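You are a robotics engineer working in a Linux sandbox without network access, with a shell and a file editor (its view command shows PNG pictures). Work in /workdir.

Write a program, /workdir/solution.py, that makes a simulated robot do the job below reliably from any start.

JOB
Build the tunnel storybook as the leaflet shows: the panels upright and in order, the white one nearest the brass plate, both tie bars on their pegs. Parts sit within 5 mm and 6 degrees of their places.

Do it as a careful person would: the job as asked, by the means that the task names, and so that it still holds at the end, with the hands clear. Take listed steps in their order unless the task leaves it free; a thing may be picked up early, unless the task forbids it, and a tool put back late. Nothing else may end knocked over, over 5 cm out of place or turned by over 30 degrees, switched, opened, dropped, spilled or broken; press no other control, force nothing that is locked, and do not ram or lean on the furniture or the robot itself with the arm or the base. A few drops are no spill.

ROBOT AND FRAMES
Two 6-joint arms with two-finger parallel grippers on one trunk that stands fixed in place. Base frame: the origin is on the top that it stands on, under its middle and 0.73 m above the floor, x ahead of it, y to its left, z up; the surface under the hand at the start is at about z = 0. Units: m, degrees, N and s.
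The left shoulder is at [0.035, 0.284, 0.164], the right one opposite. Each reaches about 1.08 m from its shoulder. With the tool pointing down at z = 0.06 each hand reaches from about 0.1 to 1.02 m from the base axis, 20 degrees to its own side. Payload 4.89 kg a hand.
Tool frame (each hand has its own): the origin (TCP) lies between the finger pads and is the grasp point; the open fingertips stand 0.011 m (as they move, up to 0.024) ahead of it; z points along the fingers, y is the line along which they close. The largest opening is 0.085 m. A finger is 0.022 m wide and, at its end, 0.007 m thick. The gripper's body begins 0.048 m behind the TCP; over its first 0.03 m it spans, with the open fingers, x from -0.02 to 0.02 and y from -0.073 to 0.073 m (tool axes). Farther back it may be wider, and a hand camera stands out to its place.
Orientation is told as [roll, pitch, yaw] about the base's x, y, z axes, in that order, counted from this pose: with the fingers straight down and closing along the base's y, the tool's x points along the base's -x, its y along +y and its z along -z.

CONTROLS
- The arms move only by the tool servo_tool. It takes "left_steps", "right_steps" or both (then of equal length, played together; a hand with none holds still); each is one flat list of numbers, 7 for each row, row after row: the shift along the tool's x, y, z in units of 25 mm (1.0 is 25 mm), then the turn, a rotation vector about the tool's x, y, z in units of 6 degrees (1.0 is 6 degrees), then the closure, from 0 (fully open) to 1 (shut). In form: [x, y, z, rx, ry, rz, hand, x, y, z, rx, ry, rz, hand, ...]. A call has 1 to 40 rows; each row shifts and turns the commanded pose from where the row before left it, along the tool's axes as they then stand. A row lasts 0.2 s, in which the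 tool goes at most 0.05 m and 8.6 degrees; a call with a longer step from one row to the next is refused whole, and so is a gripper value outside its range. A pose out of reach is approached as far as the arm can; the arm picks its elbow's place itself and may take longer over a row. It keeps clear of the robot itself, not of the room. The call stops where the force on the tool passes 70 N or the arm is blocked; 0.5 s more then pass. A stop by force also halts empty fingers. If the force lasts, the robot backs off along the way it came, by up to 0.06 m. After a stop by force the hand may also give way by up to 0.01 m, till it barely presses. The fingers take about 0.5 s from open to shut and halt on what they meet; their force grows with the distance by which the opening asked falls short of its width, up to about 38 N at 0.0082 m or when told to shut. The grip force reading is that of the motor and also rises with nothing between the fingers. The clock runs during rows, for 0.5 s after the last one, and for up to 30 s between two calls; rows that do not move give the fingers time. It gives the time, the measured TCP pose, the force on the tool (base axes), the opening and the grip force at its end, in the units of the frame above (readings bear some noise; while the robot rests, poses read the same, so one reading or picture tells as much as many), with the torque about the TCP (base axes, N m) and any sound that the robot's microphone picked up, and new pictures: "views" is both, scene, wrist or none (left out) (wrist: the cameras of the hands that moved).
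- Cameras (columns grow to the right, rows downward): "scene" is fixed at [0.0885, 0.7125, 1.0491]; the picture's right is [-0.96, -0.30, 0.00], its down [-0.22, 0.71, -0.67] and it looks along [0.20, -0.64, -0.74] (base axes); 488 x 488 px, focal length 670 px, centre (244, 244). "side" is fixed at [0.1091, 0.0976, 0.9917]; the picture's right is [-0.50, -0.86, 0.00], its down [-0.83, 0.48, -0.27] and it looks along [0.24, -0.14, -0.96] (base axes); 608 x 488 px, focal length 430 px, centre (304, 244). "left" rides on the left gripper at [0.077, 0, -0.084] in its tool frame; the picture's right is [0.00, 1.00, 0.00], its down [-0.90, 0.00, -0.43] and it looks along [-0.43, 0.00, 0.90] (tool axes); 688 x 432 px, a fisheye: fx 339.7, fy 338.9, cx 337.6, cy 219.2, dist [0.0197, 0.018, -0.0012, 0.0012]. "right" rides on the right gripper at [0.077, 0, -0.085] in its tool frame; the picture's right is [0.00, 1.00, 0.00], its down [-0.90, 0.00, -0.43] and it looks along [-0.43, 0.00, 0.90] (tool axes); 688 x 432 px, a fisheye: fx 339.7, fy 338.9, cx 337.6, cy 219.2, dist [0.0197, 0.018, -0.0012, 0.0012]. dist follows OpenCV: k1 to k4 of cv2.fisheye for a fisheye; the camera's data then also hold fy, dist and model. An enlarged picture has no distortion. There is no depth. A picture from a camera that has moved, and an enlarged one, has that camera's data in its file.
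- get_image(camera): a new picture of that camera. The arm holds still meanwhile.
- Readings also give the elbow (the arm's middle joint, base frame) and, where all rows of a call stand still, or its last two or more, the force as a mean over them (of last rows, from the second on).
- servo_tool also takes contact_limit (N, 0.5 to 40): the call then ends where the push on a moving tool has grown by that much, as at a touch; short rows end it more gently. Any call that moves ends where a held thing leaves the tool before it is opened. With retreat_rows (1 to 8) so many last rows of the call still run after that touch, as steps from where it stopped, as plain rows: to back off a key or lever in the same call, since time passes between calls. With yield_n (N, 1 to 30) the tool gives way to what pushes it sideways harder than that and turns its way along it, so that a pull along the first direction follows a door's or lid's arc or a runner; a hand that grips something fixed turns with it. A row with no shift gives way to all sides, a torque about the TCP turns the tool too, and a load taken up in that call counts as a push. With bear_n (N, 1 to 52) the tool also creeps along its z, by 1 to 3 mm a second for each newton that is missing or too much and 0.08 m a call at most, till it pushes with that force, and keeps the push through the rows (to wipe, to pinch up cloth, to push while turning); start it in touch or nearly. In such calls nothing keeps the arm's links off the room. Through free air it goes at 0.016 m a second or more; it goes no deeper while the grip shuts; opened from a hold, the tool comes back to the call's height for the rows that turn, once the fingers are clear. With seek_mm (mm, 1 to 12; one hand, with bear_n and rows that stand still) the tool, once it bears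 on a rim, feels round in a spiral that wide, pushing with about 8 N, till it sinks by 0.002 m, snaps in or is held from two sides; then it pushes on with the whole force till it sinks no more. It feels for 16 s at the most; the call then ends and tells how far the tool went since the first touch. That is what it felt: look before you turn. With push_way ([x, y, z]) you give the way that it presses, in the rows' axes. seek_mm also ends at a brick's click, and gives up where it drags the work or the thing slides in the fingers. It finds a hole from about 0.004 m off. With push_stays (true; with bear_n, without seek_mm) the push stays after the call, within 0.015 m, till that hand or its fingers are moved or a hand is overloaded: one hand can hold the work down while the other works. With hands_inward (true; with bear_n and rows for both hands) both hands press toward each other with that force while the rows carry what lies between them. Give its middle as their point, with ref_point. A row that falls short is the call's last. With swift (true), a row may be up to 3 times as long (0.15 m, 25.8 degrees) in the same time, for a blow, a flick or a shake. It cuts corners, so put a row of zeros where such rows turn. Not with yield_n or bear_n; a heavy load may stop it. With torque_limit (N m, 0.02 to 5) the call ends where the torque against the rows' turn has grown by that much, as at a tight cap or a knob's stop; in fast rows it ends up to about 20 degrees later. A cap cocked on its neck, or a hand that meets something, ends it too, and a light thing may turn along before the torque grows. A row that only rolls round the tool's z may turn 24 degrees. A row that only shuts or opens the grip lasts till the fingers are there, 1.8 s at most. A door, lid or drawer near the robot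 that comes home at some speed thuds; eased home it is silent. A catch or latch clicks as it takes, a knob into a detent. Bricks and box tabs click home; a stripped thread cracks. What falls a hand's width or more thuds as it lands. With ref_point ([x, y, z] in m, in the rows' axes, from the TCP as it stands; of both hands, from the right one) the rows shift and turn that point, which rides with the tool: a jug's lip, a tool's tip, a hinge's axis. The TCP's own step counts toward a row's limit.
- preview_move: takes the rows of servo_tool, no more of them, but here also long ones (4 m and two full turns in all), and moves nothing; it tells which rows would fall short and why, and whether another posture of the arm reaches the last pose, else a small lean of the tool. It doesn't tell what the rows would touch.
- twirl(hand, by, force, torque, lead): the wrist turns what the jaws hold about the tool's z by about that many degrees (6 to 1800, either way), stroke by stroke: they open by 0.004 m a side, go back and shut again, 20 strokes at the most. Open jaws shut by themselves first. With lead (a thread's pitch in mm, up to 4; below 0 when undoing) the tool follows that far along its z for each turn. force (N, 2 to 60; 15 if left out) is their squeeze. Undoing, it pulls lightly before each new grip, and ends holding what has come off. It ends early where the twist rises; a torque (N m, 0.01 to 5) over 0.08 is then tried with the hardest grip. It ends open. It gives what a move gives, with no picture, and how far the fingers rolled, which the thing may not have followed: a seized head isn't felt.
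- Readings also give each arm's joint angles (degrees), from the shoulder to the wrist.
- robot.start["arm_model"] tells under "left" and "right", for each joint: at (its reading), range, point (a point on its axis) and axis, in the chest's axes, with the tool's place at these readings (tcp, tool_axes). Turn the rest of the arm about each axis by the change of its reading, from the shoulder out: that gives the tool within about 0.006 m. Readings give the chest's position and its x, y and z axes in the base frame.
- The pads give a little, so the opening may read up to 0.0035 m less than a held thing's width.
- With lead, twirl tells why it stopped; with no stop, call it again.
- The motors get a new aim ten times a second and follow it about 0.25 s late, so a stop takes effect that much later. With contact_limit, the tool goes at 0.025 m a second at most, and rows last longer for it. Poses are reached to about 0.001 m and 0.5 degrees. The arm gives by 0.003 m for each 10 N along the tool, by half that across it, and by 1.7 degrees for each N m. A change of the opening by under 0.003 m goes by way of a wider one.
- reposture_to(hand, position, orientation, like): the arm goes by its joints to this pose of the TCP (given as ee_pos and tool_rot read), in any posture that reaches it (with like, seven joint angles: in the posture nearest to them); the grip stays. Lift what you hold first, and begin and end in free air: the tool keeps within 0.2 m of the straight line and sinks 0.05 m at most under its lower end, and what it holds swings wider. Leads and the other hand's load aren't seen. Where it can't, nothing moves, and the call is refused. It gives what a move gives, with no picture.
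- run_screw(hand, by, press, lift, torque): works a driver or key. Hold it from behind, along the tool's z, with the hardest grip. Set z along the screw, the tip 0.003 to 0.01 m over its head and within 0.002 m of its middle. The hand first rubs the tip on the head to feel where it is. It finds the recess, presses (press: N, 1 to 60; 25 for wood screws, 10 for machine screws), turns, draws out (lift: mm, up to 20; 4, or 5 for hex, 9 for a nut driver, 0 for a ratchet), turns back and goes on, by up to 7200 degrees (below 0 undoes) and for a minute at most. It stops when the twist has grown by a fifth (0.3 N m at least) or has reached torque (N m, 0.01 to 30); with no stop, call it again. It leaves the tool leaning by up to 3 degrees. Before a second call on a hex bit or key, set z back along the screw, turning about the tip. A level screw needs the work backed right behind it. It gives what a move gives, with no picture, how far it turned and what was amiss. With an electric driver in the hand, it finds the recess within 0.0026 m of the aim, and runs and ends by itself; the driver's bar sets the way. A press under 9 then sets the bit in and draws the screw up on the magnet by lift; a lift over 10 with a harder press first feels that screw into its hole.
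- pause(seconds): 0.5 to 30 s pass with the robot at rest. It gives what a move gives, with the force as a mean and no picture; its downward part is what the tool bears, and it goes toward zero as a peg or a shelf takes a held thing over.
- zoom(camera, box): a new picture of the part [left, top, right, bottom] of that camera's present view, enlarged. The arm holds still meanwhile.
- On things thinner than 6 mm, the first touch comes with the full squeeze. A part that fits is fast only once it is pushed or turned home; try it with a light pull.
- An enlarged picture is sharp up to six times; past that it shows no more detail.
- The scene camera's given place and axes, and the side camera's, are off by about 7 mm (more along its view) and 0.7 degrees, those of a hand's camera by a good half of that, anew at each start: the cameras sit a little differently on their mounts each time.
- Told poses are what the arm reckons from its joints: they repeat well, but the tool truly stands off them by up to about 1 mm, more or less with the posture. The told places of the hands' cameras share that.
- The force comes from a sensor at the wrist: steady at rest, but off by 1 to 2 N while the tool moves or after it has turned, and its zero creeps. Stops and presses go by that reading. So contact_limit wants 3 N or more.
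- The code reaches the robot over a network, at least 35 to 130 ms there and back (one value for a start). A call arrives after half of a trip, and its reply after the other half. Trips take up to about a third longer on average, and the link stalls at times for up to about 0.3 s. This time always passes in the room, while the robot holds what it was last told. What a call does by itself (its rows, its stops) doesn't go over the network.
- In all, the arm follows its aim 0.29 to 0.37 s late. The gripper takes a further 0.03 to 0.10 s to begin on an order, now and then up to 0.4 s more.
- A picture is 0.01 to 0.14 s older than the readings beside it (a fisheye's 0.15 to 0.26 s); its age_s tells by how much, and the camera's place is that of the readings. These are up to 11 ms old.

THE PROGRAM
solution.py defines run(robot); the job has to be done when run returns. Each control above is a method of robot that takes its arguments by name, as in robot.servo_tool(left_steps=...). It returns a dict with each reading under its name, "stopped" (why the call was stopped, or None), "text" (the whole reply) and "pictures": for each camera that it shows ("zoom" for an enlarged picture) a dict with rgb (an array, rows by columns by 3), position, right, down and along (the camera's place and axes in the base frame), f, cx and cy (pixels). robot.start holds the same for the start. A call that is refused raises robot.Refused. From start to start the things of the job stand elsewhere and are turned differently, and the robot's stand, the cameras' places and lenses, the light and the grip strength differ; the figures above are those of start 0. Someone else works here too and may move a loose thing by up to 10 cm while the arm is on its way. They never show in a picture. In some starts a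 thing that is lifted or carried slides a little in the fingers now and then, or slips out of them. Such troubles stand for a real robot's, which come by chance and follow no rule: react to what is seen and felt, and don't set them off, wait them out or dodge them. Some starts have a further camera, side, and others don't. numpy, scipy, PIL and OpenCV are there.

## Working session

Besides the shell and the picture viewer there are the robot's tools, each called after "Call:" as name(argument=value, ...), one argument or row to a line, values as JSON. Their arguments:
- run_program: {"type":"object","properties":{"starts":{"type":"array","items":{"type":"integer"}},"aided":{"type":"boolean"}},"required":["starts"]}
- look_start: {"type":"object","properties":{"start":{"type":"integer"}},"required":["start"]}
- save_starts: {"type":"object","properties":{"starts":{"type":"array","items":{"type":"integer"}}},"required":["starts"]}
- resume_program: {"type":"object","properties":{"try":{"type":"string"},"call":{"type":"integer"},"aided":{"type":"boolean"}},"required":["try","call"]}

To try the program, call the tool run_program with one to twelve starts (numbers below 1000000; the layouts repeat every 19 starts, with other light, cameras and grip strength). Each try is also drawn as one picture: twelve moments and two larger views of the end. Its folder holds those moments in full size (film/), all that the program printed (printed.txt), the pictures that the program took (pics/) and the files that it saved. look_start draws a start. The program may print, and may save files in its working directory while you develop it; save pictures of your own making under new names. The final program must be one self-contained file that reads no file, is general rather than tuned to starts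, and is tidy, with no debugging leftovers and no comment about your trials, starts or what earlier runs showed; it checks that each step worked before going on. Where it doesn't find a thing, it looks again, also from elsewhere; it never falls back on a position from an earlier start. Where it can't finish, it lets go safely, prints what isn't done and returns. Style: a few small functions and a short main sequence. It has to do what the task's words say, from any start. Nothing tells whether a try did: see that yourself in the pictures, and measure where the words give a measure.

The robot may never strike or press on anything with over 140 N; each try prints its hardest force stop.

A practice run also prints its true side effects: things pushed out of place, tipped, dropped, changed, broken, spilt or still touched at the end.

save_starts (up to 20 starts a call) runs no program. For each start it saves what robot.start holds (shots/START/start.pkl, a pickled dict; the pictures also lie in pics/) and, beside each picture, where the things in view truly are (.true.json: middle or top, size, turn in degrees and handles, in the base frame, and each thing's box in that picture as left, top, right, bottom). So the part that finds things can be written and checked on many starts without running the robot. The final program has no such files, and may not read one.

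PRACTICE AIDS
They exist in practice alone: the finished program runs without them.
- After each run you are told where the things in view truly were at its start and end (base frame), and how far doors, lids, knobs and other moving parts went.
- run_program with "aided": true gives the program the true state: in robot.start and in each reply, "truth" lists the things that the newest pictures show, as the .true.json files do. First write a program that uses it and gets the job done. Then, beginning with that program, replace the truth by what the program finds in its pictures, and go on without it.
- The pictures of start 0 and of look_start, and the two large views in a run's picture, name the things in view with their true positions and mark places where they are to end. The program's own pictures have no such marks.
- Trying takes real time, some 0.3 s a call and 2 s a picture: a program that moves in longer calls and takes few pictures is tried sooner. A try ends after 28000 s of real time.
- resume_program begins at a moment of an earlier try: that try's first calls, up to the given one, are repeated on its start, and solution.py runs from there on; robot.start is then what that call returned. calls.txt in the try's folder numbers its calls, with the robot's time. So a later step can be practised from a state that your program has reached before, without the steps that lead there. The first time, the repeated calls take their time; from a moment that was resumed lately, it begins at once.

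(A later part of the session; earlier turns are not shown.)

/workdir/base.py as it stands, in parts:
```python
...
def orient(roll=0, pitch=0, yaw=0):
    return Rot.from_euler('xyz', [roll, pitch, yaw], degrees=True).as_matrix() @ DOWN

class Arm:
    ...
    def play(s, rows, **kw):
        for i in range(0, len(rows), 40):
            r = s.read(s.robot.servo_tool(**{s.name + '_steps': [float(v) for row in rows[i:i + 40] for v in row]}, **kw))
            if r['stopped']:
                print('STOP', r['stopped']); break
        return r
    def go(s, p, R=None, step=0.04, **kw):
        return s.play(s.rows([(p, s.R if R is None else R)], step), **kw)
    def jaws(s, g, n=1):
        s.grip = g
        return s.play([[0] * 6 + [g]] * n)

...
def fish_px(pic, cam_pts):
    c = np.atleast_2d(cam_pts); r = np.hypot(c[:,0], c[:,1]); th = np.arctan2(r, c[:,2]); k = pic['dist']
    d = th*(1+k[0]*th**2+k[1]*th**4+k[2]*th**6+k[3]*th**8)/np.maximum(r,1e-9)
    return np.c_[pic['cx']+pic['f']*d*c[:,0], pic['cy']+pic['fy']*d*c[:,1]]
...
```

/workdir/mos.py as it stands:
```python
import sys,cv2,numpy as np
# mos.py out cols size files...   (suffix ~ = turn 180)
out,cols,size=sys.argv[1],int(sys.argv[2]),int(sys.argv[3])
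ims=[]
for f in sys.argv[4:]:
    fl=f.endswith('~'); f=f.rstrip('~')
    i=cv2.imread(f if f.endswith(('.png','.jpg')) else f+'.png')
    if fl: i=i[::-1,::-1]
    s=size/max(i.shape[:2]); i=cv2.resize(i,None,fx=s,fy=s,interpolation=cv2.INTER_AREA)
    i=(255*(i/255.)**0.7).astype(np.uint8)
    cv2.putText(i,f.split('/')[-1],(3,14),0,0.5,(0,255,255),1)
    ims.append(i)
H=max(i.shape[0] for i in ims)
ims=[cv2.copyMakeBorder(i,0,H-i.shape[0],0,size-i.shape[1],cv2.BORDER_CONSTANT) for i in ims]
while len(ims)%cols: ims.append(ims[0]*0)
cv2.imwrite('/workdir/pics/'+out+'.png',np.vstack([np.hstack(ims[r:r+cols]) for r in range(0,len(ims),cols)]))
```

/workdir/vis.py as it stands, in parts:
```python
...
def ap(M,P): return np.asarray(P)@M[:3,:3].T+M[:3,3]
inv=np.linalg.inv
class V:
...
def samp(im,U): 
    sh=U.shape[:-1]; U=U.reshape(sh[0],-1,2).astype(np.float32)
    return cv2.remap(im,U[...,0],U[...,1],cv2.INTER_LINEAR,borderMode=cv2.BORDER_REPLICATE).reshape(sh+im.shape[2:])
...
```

```bash
cd /workdir/runs/006_start1; head -42 printed.txt | cut -c1-150; python3 ../../mos.py a 3 560 sidez1 redz redzz barz top2 red0
```

```text
grip [504.  161.6 117.6] [-0.7  2.2  5.5] 0.014 [-0.31, -0.13, -0.05] []
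   err [ 0.4  0.3 -0.2] [ 0.2 -0.2 -0.2]
   err [-0.8 -0.4  0.7] [0.1 0.3 0.3]
   err [ 0.6  0.1 -0.6] [-0.1 -0.4 -0.2]
in -0.003 [390.9  -4.3 142.8] [ 0.2 -0.8 -0.4] 0.014 [-0.02, 0.04, -0.02] []
in -0.008 [390.7  -4.1 136.6] [ 0.   0.8 -0.1] 0.014 [-0.06, 0.03, -0.01] []
in -0.014 [390.8  -4.7 131.3] [ 0.1  0.9 -0.3] 0.014 [0.06, -0.03, 0.01] []
in -0.019 [390.8  -4.5 125.6] [-0.2  0.3  0.2] 0.014 [0.0, -0.04, -0.2] []
in -0.024 [391.4  -4.3 124.7] [-4.2 -1.7  7.9] 0.014 [-0.03, -0.11, -0.19] []
grip [ 459.1 -307.3  117.6] [ 0.8 -2.7 -4.9] 0.014 [0.37, 0.15, 0.04] []
   err [-0.5 -0.6  0.4] [ 0.1  0.  -0.1]
   err [ 0.2 -0.4 -0.2] [-0.4 -0.2  0.4]
   err [ 0.   0.4 -0.3] [ 0.1  0.1 -0.1]
in -0.003 [ 390.9 -121.3  142.7] [ 0.1  0.1 -0.2] 0.014 [-0.11, -0.05, -0.01] []
in -0.008 [ 390.5 -121.8  136.5] [ 0.2 -0.6 -0.7] 0.014 [0.0, 0.06, -0.03] []
in -0.014 [ 390.7 -122.   130.9] [-0.2 -0.6 -0.4] 0.014 [-0.01, -0.03, -0.02] []
in -0.019 [ 391.1 -121.7  126.8] [-0.8 -0.4  0.2] 0.014 [0.02, 0.03, -0.19] []
STOP stopped in row 1 (right hand): the force on the tool changed by as much as was asked; the commanded pose now lies on the row's line, as far along
in -0.024 [ 391.1 -121.6  124.9] [-0.7  0.6  0.3] 0.014 [-0.11, -0.07, 0.01] []
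grip orange [406.9 154.2 100.1] [ 0.6 -2.3 -4.8] 0.0022 [0.29, 0.07, 0.07] []
   err [0.3 0.4 0.4] [ 0.1 -0.1  0.1]
   err [0.2 0.3 0.4] [0.  0.  0.1]
in 0.08 [450.3 -62.8 206.6] [0.1 0.2 0.1] 0.0022 [-0.03, 0.0, -0.01] []
in 0.02 [449.7 -63.6 147.1] [-0.5  0.  -0.1] 0.0022 [0.01, -0.08, 0.0] []
in 0.01 [450.5 -63.2 135.9] [ 0.5 -0.2 -0.5] 0.0022 [0.06, 0.06, 0.0] []
in 0.004 [450.5 -63.3 132.1] [-0.5  0.1  0.2] 0.0022 [-0.04, -0.08, 0.0] []
STOP stopped in row 1 (right hand): the force on the tool changed by as much as was asked; the commanded pose now lies on the row's line, as far along
in -0.003 [450.3 -62.6 126.9] [ 0.3 -0.4  0.4] 0.0022 [0.06, 0.04, 0.0] []
open [450.2 -62.6 126.9] [ 0.1 -0.3 -0.1] 0.0058 [0.06, 0.02, -0.01] []
grip red [ 317.3 -316.9   94.9] [ 0.2 -0.1 -0.2] 0.0022 [0.04, 0.03, 0.01] []
   err [-0.3 -0.7  0.5] [ 0.   0.  -0.4]
   err [ 0.5 -0.3 -0.5] [0.  0.  0.1]
in 0.08 [433.1 -62.8 202.5] [-0.3 -0.1  0.3] 0.0022 [0.02, -0.03, 0.0] []
in 0.02 [433.1 -62.7 141.7] [ 0.5  0.3 -0.4] 0.0022 [-0.06, 0.06, 0.0] []
in 0.01 [433.2 -62.7 131.7] [-0.4 -0.1  0.2] 0.0022 [0.01, -0.04, -0.01] []
in 0.004 [433.5 -63.6 126.6] [ 0.  -0.1 -0.3] 0.0022 [0.01, 0.0, 0.0] []
STOP stopped in row 1 (right hand): the force on the tool changed by as much as was asked; the commanded pose now lies on the row's line, as far along
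in -0.003 [433.4 -62.4 122.4] [-0.1 -0.5  0.6] 0.0022 [0.09, -0.02, 0.0] []
open [433.4 -62.4 122.3] [0.2 0.  0. ] 0.0058 [0.0, 0.03, -0.02] []
grip blue [362.  150.4  99.3] [0.5 0.4 0.1] 0.0022 [-0.03, 0.08, 0.01] []
   err [-0.6  0.7  0.2] [ 0.2  0.1 -0.3]
   err [-0.2 -0.1 -0.1] [-0.3 -0.2  0.3]
```

View /workdir/runs/006_start1/film.png

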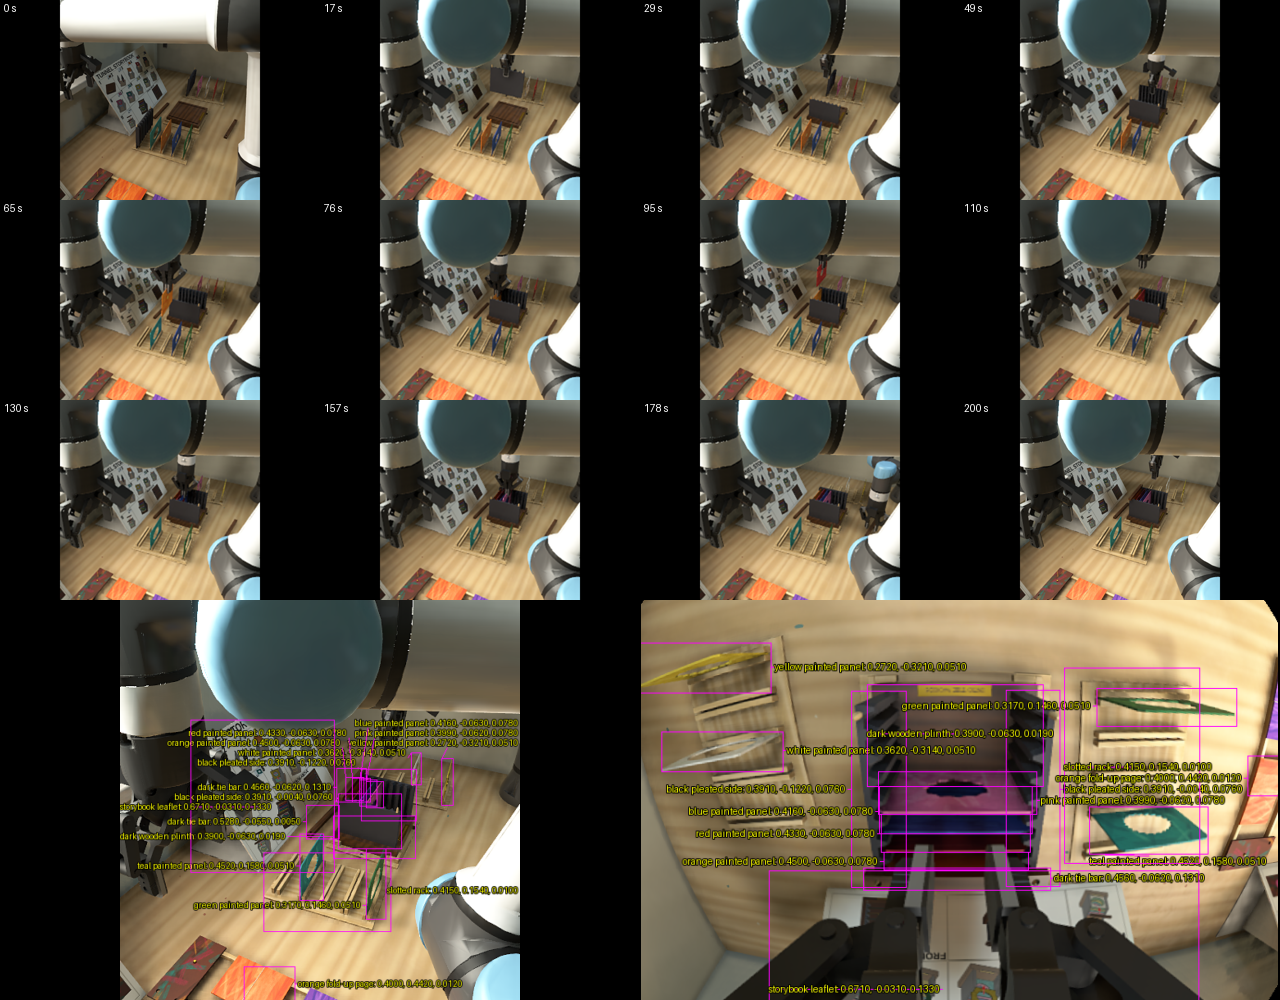

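View /workdir/pics/a.png

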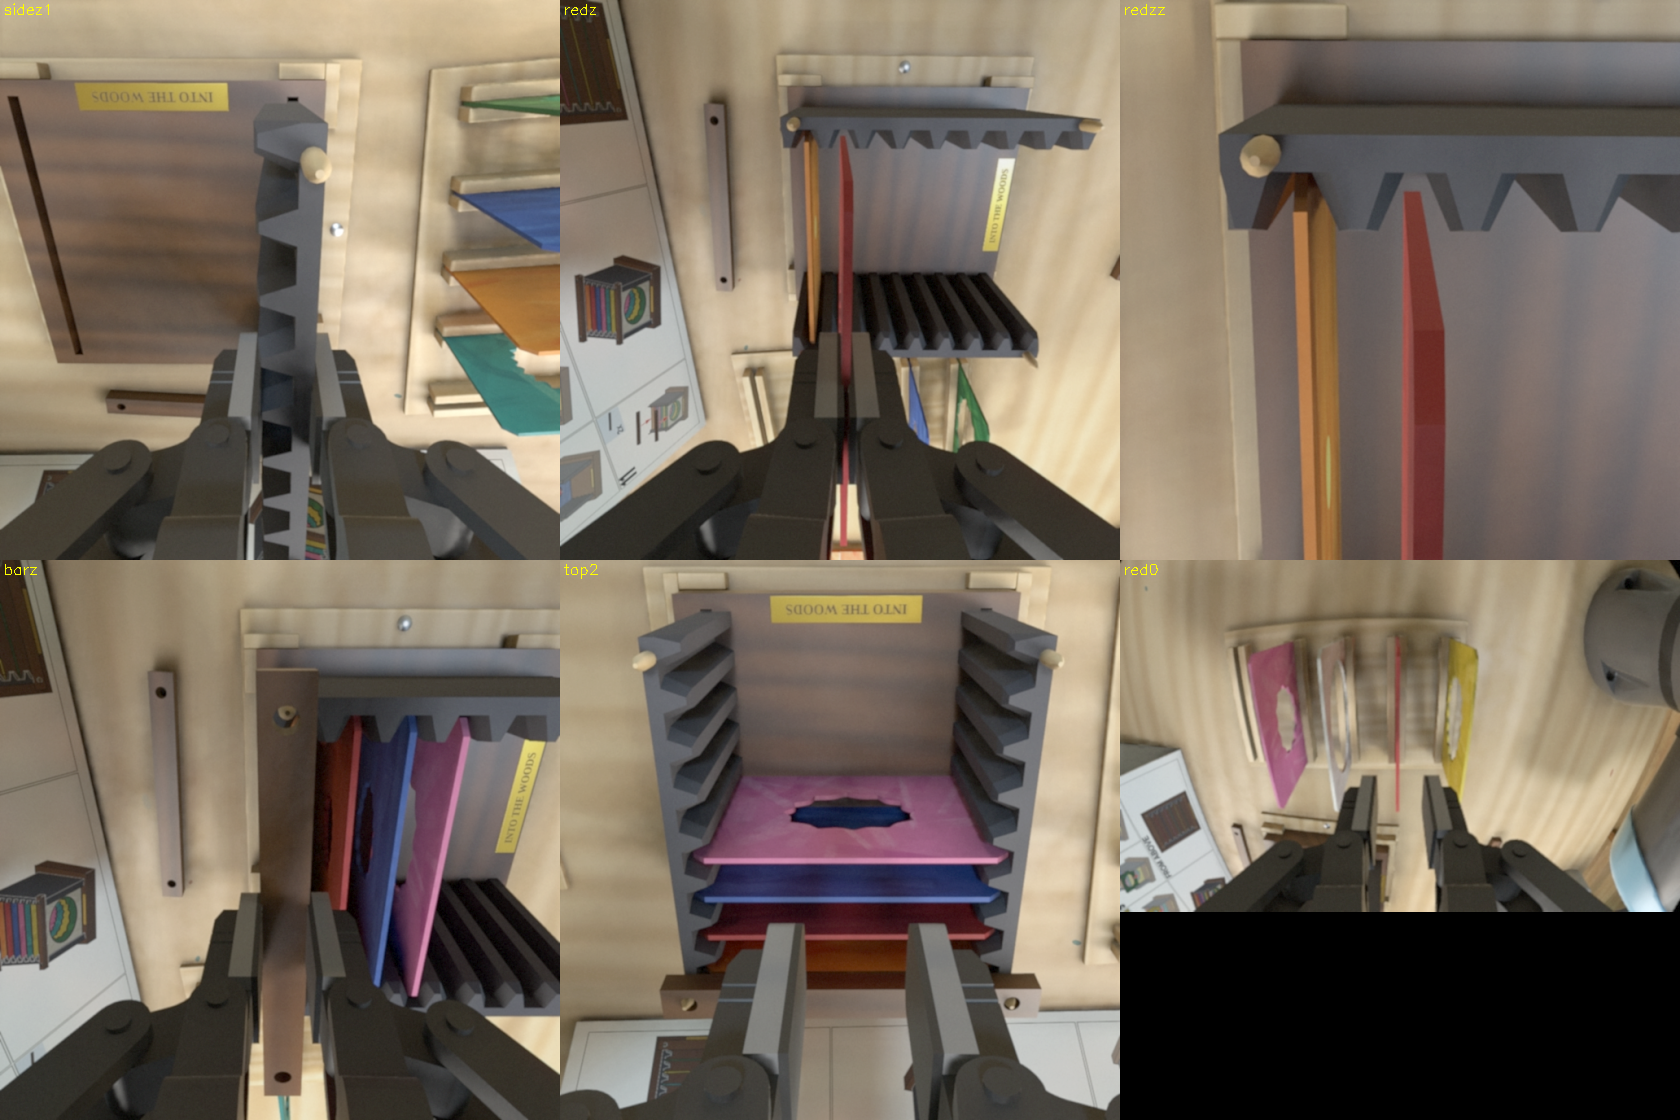

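```bash
cd /workdir; cat > c3.py <<'E'
from vis import *
from base import fish_px
out=[]
for f in ['runs/005_start0/A','runs/005_start0/C','runs/005_start2/C']:
    v=V(f); g=np.stack(np.meshgrid(np.arange(.85,-.15,-.002),np.arange(.3,-.8,-.002),[0],indexing='ij'),-1)[:,:,0]
    u=fish_px(v.z,ap(inv(v.M),g.reshape(-1,3))).reshape(*g.shape[:2],2)
    i=np.ascontiguousarray(samp(v.im,u).astype(np.uint8)[...,::-1])
    for y in np.arange(.2,-.8,-.1):
        c=int(round((.3-y)/.002)); i[::4,c]=(0,0,255); cv2.putText(i,'%.1f'%y,(c-12,10),0,.4,(0,255,255))
    for x in np.arange(.8,-.15,-.1):
        c=int(round((.85-x)/.002)); i[c,::4]=(0,0,255); cv2.putText(i,'%.1f'%x,(0,c),0,.4,(0,255,255))
    out.append(i)
cv2.imwrite('pics/a.png',np.hstack(out))
for p in [(0.18,-.067,.25),(.18,-.067,.22),(.18,-.067,.1),(.3,-.1,.4),(.351,-.1,.3)]:
    d=np.array(p[:2])-[.06,-.42]; r=np.sqrt(d@d-.134**2); j1=np.arctan2(d[1],d[0])-np.arctan2(.134,r); r-=.1; h=p[2]+.242-.164; L=np.hypot(r,h)
    a=np.arctan2(h,r)+np.arccos((.425**2+L*L-.392**2)/(2*.425*L)); print(p,np.degrees(j1),90-np.degrees(a),.06+.425*np.cos(a)*np.cos(j1),-.42+.425*np.cos(a)*np.sin(j1))
E
python3 c3.py
cat base.py > solution.py; cat >> solution.py <<'E'
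def run(robot):
    L, R = Arm(robot, 'left'), Arm(robot, 'right')
    R.go([0.45, -0.1, 0.34]); R.go([0.39,-0.06,0.2])
    def sh(s): print(s,np.round(R.p*1e3,1),R.last['right_tool_rot'],R.last['right_joint angles'])
    for i in range(6):
        R.play([[0,0,-1,0,0,0,0],[0,0,1,0,0,0,0]]); sh('big')
    for i in range(2):
        R.jaws(0); sh('zero')
    for i in range(4):
        R.play([[0,0.012,0,0,0,0,0]]); sh('.3mm')
    for i in range(3):
        R.play([[0,0,0.2,0,0,0,0]],contact_limit=5); sh('lim')
    print(robot.preview_move(right_steps=[0,0,0,0,0,40,0]))
E
```

```text
(0.18, -0.067, 0.25) 50.16125655276613 -18.79992528988825 -0.02774209187314347 -0.5251666448775776
(0.18, -0.067, 0.22) 50.16125655276613 -17.70108615589453 -0.022783193888106498 -0.5192229677638553
(0.18, -0.067, 0.1) 50.16125655276613 -8.096192706756753 0.021655106184206366 -0.46595974115392963
(0.3, -0.1, 0.4) 33.55756440972705 -14.901687847925274 -0.031077678108343332 -0.4804146799110516
(0.351, -0.1, 0.3) 29.669855055921783 -10.677227365488932 -0.008418579899636708 -0.4589775748978487
```

View /workdir/pics/a.png

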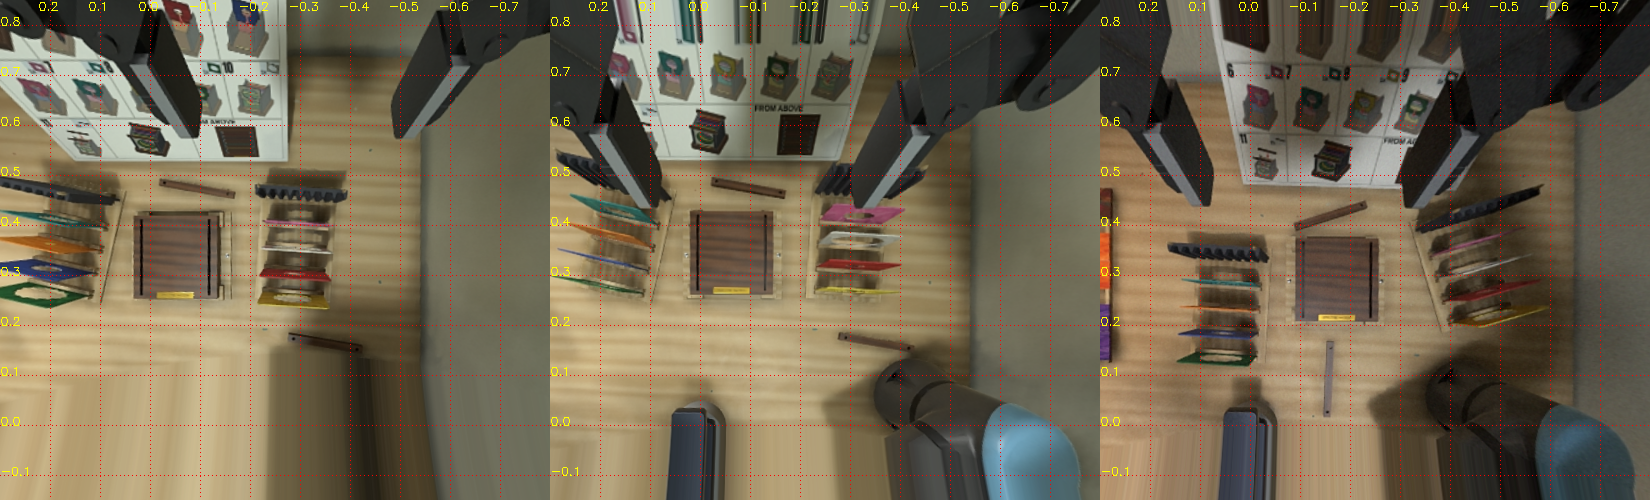

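Call:
run_program(
  starts=[1],
  aided=true,
)

```text
start 1: the program ran to its end; ended at 18 s after 18 calls; force stops 0; side effects: none; picture: runs/007_start1/film.png
truly, at the start (base frame, m): black pleated side middle [0.501, 0.162, 0.069], turned -175.0 degrees; black pleated side middle [0.457, -0.307, 0.069], turned -176.0 degrees; white painted panel middle [0.362, -0.314, 0.051], turned -86.0 degrees; green painted panel middle [0.317, 0.146, 0.051], turned -85.0 degrees; yellow painted panel middle [0.272, -0.321, 0.051], turned -86.0 degrees; teal painted panel middle [0.452, 0.158, 0.051], turned -85.0 degrees; pink painted panel middle [0.407, -0.311, 0.051], turned -86.0 degrees; blue painted panel middle [0.362, 0.15, 0.051], turned -85.0 degrees; red painted panel middle [0.317, -0.317, 0.051], turned -86.0 degrees; orange painted panel middle [0.407, 0.154, 0.051], turned -85.0 degrees; dark tie bar middle [0.18, -0.067, 0.005], turned 81.0 degrees; dark tie bar middle [0.528, -0.055, 0.005], turned -93.0 degrees; storybook leaflet middle [0.671, -0.031, 0.133], turned -89.0 degrees; brown front cover middle [0.54, 0.442, 0.014], turned -90.0 degrees; orange page flap middle [0.455, 0.42, 0.012], turned to -0.0 degrees (shut 180.0, open 0.0); dark wooden plinth middle [0.39, -0.062, 0.019], turned -90.0 degrees
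truly, at the end (base frame, m): black pleated side middle [0.501, 0.162, 0.069], turned -175.0 degrees; black pleated side middle [0.457, -0.307, 0.069], turned -176.0 degrees; white painted panel middle [0.362, -0.314, 0.051], turned -86.0 degrees; green painted panel middle [0.317, 0.146, 0.051], turned -85.0 degrees; yellow painted panel middle [0.272, -0.321, 0.051], turned -86.0 degrees; teal painted panel middle [0.452, 0.158, 0.051], turned -85.0 degrees; pink painted panel middle [0.407, -0.311, 0.051], turned -86.0 degrees; blue painted panel middle [0.362, 0.15, 0.051], turned -85.0 degrees; red painted panel middle [0.317, -0.317, 0.051], turned -86.0 degrees; orange painted panel middle [0.407, 0.154, 0.051], turned -85.0 degrees; dark tie bar middle [0.18, -0.067, 0.005], turned 81.0 degrees; dark tie bar middle [0.528, -0.055, 0.005], turned -93.0 degrees; dark wooden plinth middle [0.39, -0.062, 0.019], turned -90.0 degrees; slotted rack middle [0.415, 0.155, 0.01], turned -85.0 degrees; storybook leaflet middle [0.671, -0.031, 0.133], turned -89.0 degrees; slotted rack middle [0.37, -0.313, 0.01], turned -86.0 degrees
truly, parts that move: orange page flap turns from 180 (shut) to 0 (open) degrees: -0 at the start, -0 to -0 on the way, -0 at the end
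ulder); short by 0.002 m and 96.0 degrees; another posture of the arm reaches the last pose)', 'truth': [{'name': 'black pleated side', 'centre': [0.501, 0.162, 0.069], 'size': [0.014, 0.142, 0.128], 'yaw': -175.0, 'tilt': 3, 'foot_top_z': [0.005, 0.133]}, {'name': 'black pleated side', 'centre': [0.457, -0.307, 0.069], 'size': [0.014, 0.142, 0.128], 'yaw': -176.0, 'tilt': 3, 'foot_top_z': [0.005, 0.133]}, {'name': 'white painted panel', 'centre': [0.362, -0.314, 0.051], 'size': [0.119, 0.002, 0.092], 'yaw': -86.0, 'tilt': 0, 'foot_top_z': [0.005, 0.097]}, {'name': 'green painted panel', 'centre': [0.317, 0.146, 0.051], 'size': [0.119, 0.002, 0.092], 'yaw': -85.0, 'tilt': 0, 'foot_top_z': [0.005, 0.097]}, {'name': 'yellow painted panel', 'centre': [0.272, -0.321, 0.051], 'size': [0.119, 0.002, 0.092], 'yaw': -86.0, 'tilt': 0, 'foot_top_z': [0.005, 0.097]}, {'name': 'teal painted panel', 'centre': [0.452, 0.158, 0.051], 'size': [0.119, 0.002, 0.092], 'yaw': -85.0, 'tilt': 0, 'foot_top_z': [0.005, 0.097]}, {'name': 'pink painted panel', 'centre': [0.407, -0.311, 0.051], 'size': [0.119, 0.002, 0.092], 'yaw': -86.0, 'tilt': 0, 'foot_top_z': [0.005, 0.097]}, {'name': 'blue painted panel', 'centre': [0.362, 0.15, 0.051], 'size': [0.119, 0.002, 0.092], 'yaw': -85.0, 'tilt': 0, 'foot_top_z': [0.005, 0.097]}, {'name': 'red painted panel', 'centre': [0.317, -0.317, 0.051], 'size': [0.119, 0.002, 0.092], 'yaw': -86.0, 'tilt': 0, 'foot_top_z': [0.005, 0.097]}, {'name': 'orange painted panel', 'centre': [0.407, 0.154, 0.051], 'size': [0.119, 0.002, 0.092], 'yaw': -85.0, 'tilt': 0, 'foot_top_z': [0.005, 0.097]}, {'name': 'dark tie bar', 'centre': [0.18, -0.067, 0.005], 'size': [0.148, 0.014, 0.01], 'yaw': 81.0, 'tilt': 0, 'foot_top_z': [0.0, 0.01]}, {'name': 'dark tie bar', 'centre':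 [0.528, -0.055, 0.005], 'size': [0.148, 0.014, 0.01], 'yaw': -93.0, 'tilt': 0, 'foot_top_z': [0.0, 0.01]}, {'name': 'dark wooden plinth', 'centre': [0.39, -0.062, 0.019], 'size': [0.156, 0.156, 0.026], 'yaw': -90.0, 'tilt': 0, 'foot_top_z': [0.006, 0.032]}, {'name': 'slotted rack', 'centre': [0.415, 0.155, 0.01], 'size': [0.15, 0.23, 0.02], 'yaw': -85.0, 'tilt': 0, 'foot_top_z': [0.0, 0.02]}, {'name': 'storybook leaflet', 'centre': [0.671, -0.031, 0.133], 'size': [0.42, 0.193, 0.265], 'yaw': -89.0, 'tilt': 0, 'foot_top_z': [0.0, 0.265]}, {'name': 'slotted rack', 'centre': [0.37, -0.313, 0.01], 'size': [0.15, 0.23, 0.02], 'yaw': -86.0, 'tilt': 0, 'foot_top_z': [0.0, 0.02]}], 'pictures': {}}
```

```bash
cd /workdir; cut -c1-200 runs/007_start1/printed.txt
```

```text
big [390.  -59.4 200.1] [0.0, 0.0, -0.1] [31.6, 0.9, 0.0, 111.1, 112.0, 90.0, 31.7]
big [390.  -59.3 200.1] [0.0, 0.0, -0.1] [31.6, 0.9, 0.0, 111.1, 112.0, 90.0, 31.7]
big [390.3 -59.1 200.1] [0.0, 0.0, -0.1] [31.6, 0.9, 0.0, 111.1, 112.0, 90.0, 31.7]
big [390.4 -59.1 199.7] [0.0, 0.0, -0.1] [31.6, 1.0, 0.0, 111.1, 112.1, 90.0, 31.7]
big [390.4 -59.  199.7] [0.0, 0.0, -0.1] [31.6, 1.0, 0.0, 111.1, 112.1, 90.0, 31.7]
big [390.4 -59.6 199.8] [0.0, 0.0, -0.1] [31.6, 0.9, 0.0, 111.1, 112.1, 90.0, 31.7]
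zero [390.4 -59.6 199.9] [0.0, -0.1, -0.1] [31.6, 0.9, 0.0, 111.2, 112.1, 90.0, 31.7]
zero [390.4 -59.6 199.9] [0.0, 0.0, -0.1] [31.6, 0.9, 0.0, 111.2, 112.1, 90.0, 31.7]
.3mm [390.4 -59.6 199.9] [0.0, -0.1, -0.1] [31.6, 0.9, 0.0, 111.2, 112.1, 90.0, 31.7]
.3mm [390.4 -59.6 199.9] [0.0, -0.1, -0.1] [31.6, 0.9, 0.0, 111.2, 112.1, 90.0, 31.7]
.3mm [389.8 -58.6 199.8] [0.0, -0.1, -0.1] [31.7, 1.0, 0.0, 111.1, 112.1, 90.0, 31.8]
.3mm [389.8 -58.6 199.8] [0.0, -0.1, -0.1] [31.7, 1.0, 0.0, 111.1, 112.1, 90.0, 31.8]
lim [390.3 -58.5 194.3] [0.0, 0.0, -0.1] [31.7, 1.3, 0.0, 111.6, 112.9, 90.0, 31.8]
lim [390.3 -58.6 189.8] [0.0, 0.0, -0.1] [31.7, 1.6, 0.0, 112.0, 113.7, 90.0, 31.8]
lim [390.3 -58.5 184.4] [0.0, 0.0, -0.1] [31.7, 1.9, 0.0, 112.6, 114.5, 90.0, 31.8]
{'stopped': None, 'text': 'right hand would fall short: row 1 (row 1: joint 6 at its end (1 is at the shoulder); short by 0.002 m and 96.0 degrees; another posture of the arm reaches the last pose)', 
```

```bash
cd /workdir; sed -n 114,128p runs/006_start1/calls.txt | cut -c1-100
cat >> base.py <<'E'
def skel(p,R,flip=1):
    W=np.array(p)-0.242*R[:,2]; d=W[:2]-[.06,-.42]
    if d@d<.134**2: return None
    j1=np.arctan2(d[1],d[0])-np.arcsin(.134/np.hypot(*d)); a=np.array([-np.sin(j1),np.cos(j1),0]); f=np.array([np.cos(j1),np.sin(j1),0])
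    k=np.cross(R[:,2],a); k*=flip/np.linalg.norm(k); w1=W-.1*k-.127*a; S=np.array([.06,-.42,.164]); r=(w1-S)@f; h=w1[2]-S[2]; L=np.hypot(r,h)
    al=np.arctan2(h,r)+np.arccos(np.clip((.425**2+L*L-.392**2)/(2*.425*L),-1,1))
    return np.degrees(j1),S+.425*(np.cos(al)*f+[0,0,np.sin(al)])+.007*a,w1
def prev(arm, pts):
    rows = arm.rows(pts, step=1, turn=60)
    try: return arm.robot.preview_move(**{arm.name+'_steps':[float(v) for row in rows for v in row]})['text']
    except arm.robot.Refused as e: return 'REFUSED '+str(e)
E
cat base.py > solution.py; cat >> solution.py <<'E'
def run(robot):
    R = Arm(robot, 'right')
    print(R.p,R.last['right_elbow'],R.last['right_joint angles'],R.last['stopped'],skel(R.p,R.R))
    R.go([0.4,-0.2,0.3],orient())
    f=open('o.txt','w')
    for c,yaw in [((0.176,-0.284),-98),((0.21,-0.343),-64),((0.205,-0.294),-86),((0.234,-0.393),-66),((0.226,-0.442),-73)]:
        u=np.array([-np.cos(np.radians(yaw)),-np.sin(np.radians(yaw)),0]); n=np.cross([0,0,1],u)
        print(c,file=f)
        for off in(-0.035,0,0.035):
            row=[]
            for lean in(-10,0,7,14,21,30):
                ok=''
                for y in(yaw,yaw+180):
                    Q=Rot.from_rotvec(n*np.radians(lean)).as_matrix()@orient(0,0,y); p=np.array([*c,0.1])+u*off; s=skel(p,Q); s2=skel(p+[0,0,.14],Q)
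                    ok+='Y' if s and 'every' in prev(R,[(p+[0,0,.14],Q),(p,Q)]) else '-'
                row.append(f'{lean}:{ok} '+(f'{min(s[1][1],s2[1][1]):.3f}/{s[2][1]:.2f}' if s else ''))
            print('  ',off,' | '.join(row),file=f)
    f.close()
E
```

```text
114 164.4 s servo_tool
115 167.6 s servo_tool
116 168.5 s servo_tool
117 168.6 s zoom
118 172.3 s servo_tool
119 173.4 s servo_tool
120 174.9 s servo_tool
121 175.0 s get_image
122 176.2 s servo_tool
123 177.7 s servo_tool
124 178.6 s servo_tool
125 179.7 s servo_tool
126 182.1 s servo_tool
127 184.4 s servo_tool
128 185.6 s servo_tool
```

Call:
resume_program(
  try="006_start1",
  call=118,
)

```text
start 1: the program ran to its end; ended at 197 s after 179 calls; force stops 0; side effects: none; picture: runs/008_start1/film.png
truly, at the start (base frame, m): black pleated side middle [0.501, 0.162, 0.069], turned -175.0 degrees; black pleated side middle [0.457, -0.307, 0.069], turned -176.0 degrees; white painted panel middle [0.362, -0.314, 0.051], turned -86.0 degrees; green painted panel middle [0.317, 0.146, 0.051], turned -85.0 degrees; yellow painted panel middle [0.272, -0.321, 0.051], turned -86.0 degrees; teal painted panel middle [0.452, 0.158, 0.051], turned -85.0 degrees; pink painted panel middle [0.407, -0.311, 0.051], turned -86.0 degrees; blue painted panel middle [0.362, 0.15, 0.051], turned -85.0 degrees; red painted panel middle [0.317, -0.317, 0.051], turned -86.0 degrees; orange painted panel middle [0.407, 0.154, 0.051], turned -85.0 degrees; dark tie bar middle [0.18, -0.067, 0.005], turned 81.0 degrees; dark tie bar middle [0.528, -0.055, 0.005], turned -93.0 degrees; storybook leaflet middle [0.671, -0.031, 0.133], turned -89.0 degrees; brown front cover middle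 [0.54, 0.442, 0.014], turned -90.0 degrees; orange page flap middle [0.455, 0.42, 0.012], turned to -0.0 degrees (shut 180.0, open 0.0); dark wooden plinth middle [0.39, -0.062, 0.019], turned -90.0 degrees
truly, at the end (base frame, m): black pleated side middle [0.391, -0.004, 0.076], turned -90.0 degrees; black pleated side middle [0.391, -0.121, 0.076], turned 90.0 degrees; white painted panel middle [0.362, -0.314, 0.051], turned -86.0 degrees; green painted panel middle [0.317, 0.146, 0.051], turned -85.0 degrees; yellow painted panel middle [0.272, -0.321, 0.051], turned -86.0 degrees; teal painted panel middle [0.452, 0.158, 0.051], turned -85.0 degrees; pink painted panel middle [0.399, -0.062, 0.078], turned -90.0 degrees; blue painted panel middle [0.416, -0.063, 0.078], turned -90.0 degrees; red painted panel middle [0.433, -0.063, 0.078], turned -90.0 degrees; orange painted panel middle [0.45, -0.063, 0.078], turned -90.0 degrees; dark tie bar middle [0.18, -0.067, 0.005], turned 81.0 degrees; dark tie bar middle [0.528, -0.055, 0.005], turned -93.0 degrees; dark wooden plinth middle [0.39, -0.063, 0.019], turned -90.0 degrees; slotted rack middle [0.37, -0.313, 0.01], turned -86.0 degrees; orange fold-up page middle [0.4, 0.442, 0.012], turned -90.0 degrees; orange page flap middle [0.455, 0.42, 0.012], turned to -0.0 degrees (shut 180.0, open 0.0)
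truly, parts that move: orange page flap turns from 180 (shut) to 0 (open) degrees: -0 at the start, -0 to -0 on the way, -0 at the end; purple page flap turns from 180 (shut) to 0 (open) degrees: -0 at the start, -0 to -0 on the way, -0 at the end
[ 0.2145 -0.055   0.2464] [-0.0089, -0.483, 0.579] [46.9, -12.6, 0.0, 115.0, 98.1, 89.3, -22.9] stopped in row 11 (right hand): the arm was blocked (forearm on something outside); the commanded pose is now the measured one (np.float64(46.89054261599919), array([-0.00869758, -0.48314456,  0.57868953]), array([ 0.25301941, -0.2035602 ,  0.49501873]))
```

```bash
cd /workdir; cat $(ls -d runs/008*)/o.txt
```

```text
(0.176, -0.284)
   -0.035 -10:--  | 0:-- -0.275/-0.40 | 7:-- -0.402/-0.41 | 14:-- -0.477/-0.40 | 21:-- -0.519/-0.39 | 30:YY -0.541/-0.36
   0 -10:-- -0.234/-0.39 | 0:-- -0.419/-0.41 | 7:-- -0.488/-0.40 | 14:YY -0.526/-0.38 | 21:YY -0.543/-0.36 | 30:YY -0.545/-0.32
   0.035 -10:-- -0.397/-0.41 | 0:YY -0.497/-0.40 | 7:YY -0.531/-0.38 | 14:YY -0.546/-0.35 | 21:YY -0.547/-0.32 | 30:YY -0.535/-0.29
(0.21, -0.343)
   -0.035 -10:-- -0.168/-0.43 | 0:-- -0.197/-0.42 | 7:-- -0.242/-0.42 | 14:-- -0.306/-0.42 | 21:-- -0.381/-0.41 | 30:-- -0.471/-0.41
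   0 -10:-- -0.191/-0.42 | 0:-- -0.253/-0.41 | 7:-- -0.322/-0.42 | 14:YY -0.400/-0.41 | 21:YY -0.472/-0.41 | 30:YY -0.541/-0.39
   0.035 -10:-- -0.241/-0.42 | 0:-- -0.337/-0.42 | 7:-- -0.416/-0.41 | 14:YY -0.487/-0.40 | 21:YY -0.542/-0.39 | 30:YY -0.584/-0.36
(0.205, -0.294)
   -0.035 -10:-- -0.170/-0.40 | 0:-- -0.294/-0.42 | 7:-- -0.379/-0.42 | 14:YY -0.447/-0.41 | 21:YY -0.495/-0.39 | 30:YY -0.529/-0.36
   0 -10:-- -0.273/-0.42 | 0:-- -0.393/-0.42 | 7:-- -0.459/-0.40 | 14:YY -0.503/-0.39 | 21:YY -0.530/-0.36 | 30:YY -0.543/-0.33
   0.035 -10:-- -0.375/-0.42 | 0:YY -0.468/-0.40 | 7:YY -0.510/-0.38 | 14:YY -0.534/-0.36 | 21:YY -0.544/-0.33 | 30:YY -0.541/-0.30
(0.234, -0.393)
   -0.035 -10:-- -0.166/-0.46 | 0:-- -0.159/-0.44 | 7:-- -0.171/-0.43 | 14:-- -0.200/-0.42 | 21:-- -0.248/-0.42 | 30:-- -0.334/-0.42
   0 -10:-- -0.160/-0.44 | 0:-- -0.177/-0.42 | 7:-- -0.210/-0.42 | 14:-- -0.263/-0.42 | 21:-- -0.332/-0.42 | 30:-- -0.423/-0.41
   0.035 -10:-- -0.173/-0.43 | 0:-- -0.219/-0.42 | 7:-- -0.277/-0.42 | 14:-Y -0.350/-0.42 | 21:-- -0.425/-0.41 | 30:-- -0.504/-0.40
(0.226, -0.442)
   -0.035 -10:-- -0.128/-0.48 | 0:-- -0.098/-0.44 | 7:-- -0.089/-0.42 | 14:-- -0.091/-0.41 | 21:-- -0.110/-0.40 | 30:-- -0.171/-0.40
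   0 -10:-- -0.103/-0.45 | 0:-- -0.090/-0.42 | 7:-- -0.095/-0.40 | 14:-- -0.120/-0.40 | 21:-- -0.174/-0.40 | 30:-- -0.275/-0.41
   0.035 -10:-- -0.094/-0.42 | 0:-- -0.100/-0.40 | 7:-- -0.131/-0.40 | 14:-- -0.193/-0.40 | 21:-- -0.278/-0.41 | 30:-- -0.392/-0.41
```

```bash
cd /workdir
cat > motion.py <<'E'
import cv2
import numpy as np
from numpy.linalg import inv, norm
from scipy.optimize import least_squares
from scipy.spatial.transform import Rotation as Rot

DOWN = np.diag([-1.0, 1.0, -1.0, 1.0])

def shift(x=0.0, y=0.0, z=0.0):
    pose = np.eye(4)
    pose[:3, 3] = x, y, z
    return pose

def turn(x=0.0, y=0.0, z=0.0):
    pose = np.eye(4)
    pose[:3, :3] = Rot.from_rotvec([x, y, z], degrees=True).as_matrix()
    return pose

def turn_of(pose):
    return Rot.from_matrix(pose[:3, :3]).as_rotvec(degrees=True)

def apply(pose, points):
    return np.asarray(points) @ pose[:3, :3].T + pose[:3, 3]

def tool_at(x, y, z, pitch=0.0, yaw=0.0):
    return shift(x, y, z) @ turn(z=yaw) @ turn(y=pitch) @ DOWN

class Arm:
    def __init__(self, robot, name):
        self.robot, self.name, self.closure = robot, name, 0.0
        self.side = 1 if name == 'left' else -1
        self.root = np.add(robot.start['arm_model'][name]['point'][0], robot.start['chest position'])
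        self.reply = robot.start
        self.pose = self.measured()
    def measured(self):
        roll, pitch, yaw = self.reply[self.name + '_tool_rot']
        return shift(*self.reply[self.name + '_ee_pos']) @ turn(z=yaw) @ turn(y=pitch) @ turn(x=roll) @ DOWN
    def posture(self, pose):
        wrist = apply(pose, [0, 0, -0.242]) - self.root
        bearing = np.arctan2(wrist[1], wrist[0]) + self.side * np.arcsin(min(1, 0.134 / norm(wrist[:2])))
        across = np.array([-np.sin(bearing), np.cos(bearing), 0])
        link = np.cross(pose[:3, 2], across); link /= norm(link)
        stretch = norm(wrist - 0.1 * link + self.side * 0.134 * across)
        return np.degrees(bearing), stretch, np.degrees(np.arccos(np.clip(-pose[:3, 0] @ link, -1, 1)))
    def numbers(self, pose):
        axis = np.cross([0, 0, -1], pose[:3, 2])
        lean = axis * np.degrees(np.arctan2(norm(axis), -pose[2, 2])) / max(norm(axis), 1e-9)
        yaw = turn_of(turn(*-lean) @ pose @ DOWN)[2]
        bearing = self.posture(pose)[0]
        return np.r_[pose[:3, 3], lean[:2], (yaw - bearing + 180) % 360 - 180 + bearing]
    def path(self, goals, step=0.04, swing=7.5):
        poses = [self.pose]
        for goal in goals:
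            a, b = self.numbers(poses[-1]), self.numbers(goal)
            count = int(max(norm(b[:3] - a[:3]) / step, norm(b[3:] - a[3:]) / swing)) + 1
            poses += [shift(*q[:3]) @ turn(*q[3:5]) @ turn(z=q[5]) @ DOWN for q in np.linspace(a, b, count + 1)[1:]]
        return poses
    def rows(self, poses):
        steps = [inv(a) @ b for a, b in zip(poses, poses[1:])]
        return {self.name + '_steps': [float(v) for s in steps for v in (*s[:3, 3] / 0.025, *turn_of(s) / 6, self.closure)]}
    def preview(self, goals):
        return self.robot.preview_move(**self.rows(self.path(goals, 0.15, 30)))['text']
    def move(self, *goals, step=0.04):
        poses = self.path(goals, step); poses.append(poses[-1])
        for i in range(0, len(poses) - 1, 40):
            self.reply = self.robot.servo_tool(**self.rows(poses[i:i + 41]))
            if self.reply['stopped']:
                print('STOP', self.reply['stopped']); self.pose = self.measured(); return
        self.pose = poses[-1]
E
cat motion.py > solution.py; cat >> solution.py <<'E'
import pickle
def run(robot):
    L, R = Arm(robot, 'left'), Arm(robot, 'right')
    things={}; f=open('o.txt','w'); np.set_printoptions(precision=2,suppress=True)
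    def note(r):
        for t in r.get('truth',[]): things[(t['name'],tuple(np.round(t['centre'],2)))]=t
    def keep(n,r):
        note(r); p=list(r['pictures'].values())[0]; p['p'],p['R']=L.pose[:3,3],L.pose[:3,:3]; pickle.dump(p,open(n+'.pkl','wb')); cv2.imwrite(n+'.png',p['rgb'][...,::-1])
        C=np.eye(4); C[:3]=np.c_[p['right'],p['down'],p['along'],p['position']]; M=inv(L.pose)@C; E=inv(L.pose)@L.measured()
        print(n,M[:3,3]*1e3,Rot.from_matrix(M[:3,:3]).as_euler('xyz',degrees=True),E[:3,3]*1e3,turn_of(E),file=f)
    note(robot.start)
    L.move(tool_at(*L.pose[:2,3],0.40),tool_at(0.44,0.15,0.40,15))
    R.move(tool_at(*R.pose[:2,3],0.42),tool_at(0.42,-0.22,0.60),tool_at(0.18,-0.115,0.69,0,20))
    print(R.reply['right_joint angles'],R.reply['right_elbow'],file=f)
    for n,p in dict(B=(0.44,0.12,0.4,15),C=(0.34,-0.1,0.36,25),A=(0.42,-0.24,0.36,15)).items():
        L.move(tool_at(*p)); keep(n,robot.get_image(camera='left'))
    L.move(tool_at(0.36,-0.08,0.3,0,-90)); keep('D',robot.get_image(camera='left'))
    for k,t in things.items():
        n=t['name']
        if not any(w in n for w in('yellow painted','green painted','pleated','tie')): continue
        yaw=t['yaw']+(90 if 'pleated' in n else 0); z=0.026 if 'tie' in n else 0.115 if 'pleat' in n else 0.1
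        c=t['centre']; res=[]
        for fl in(0,180):
            for lean in(0,10,-10,20,-20,30,-30):
                G=tool_at(c[0],c[1],z,lean,yaw+fl); U=shift(z=0.14)@G
                if L.posture(U)[1]>0.805 or L.posture(U)[2]>170: continue
                tx=L.preview([U,G])
                if 'every' in tx: res.append((fl,lean)); break
                res.append(tx.split('(')[1][7:40])
        print(n,c[:2],res,file=f)
    pickle.dump(things,open('things.pkl','wb')); f.close()
E
```

```text
(no output)
```

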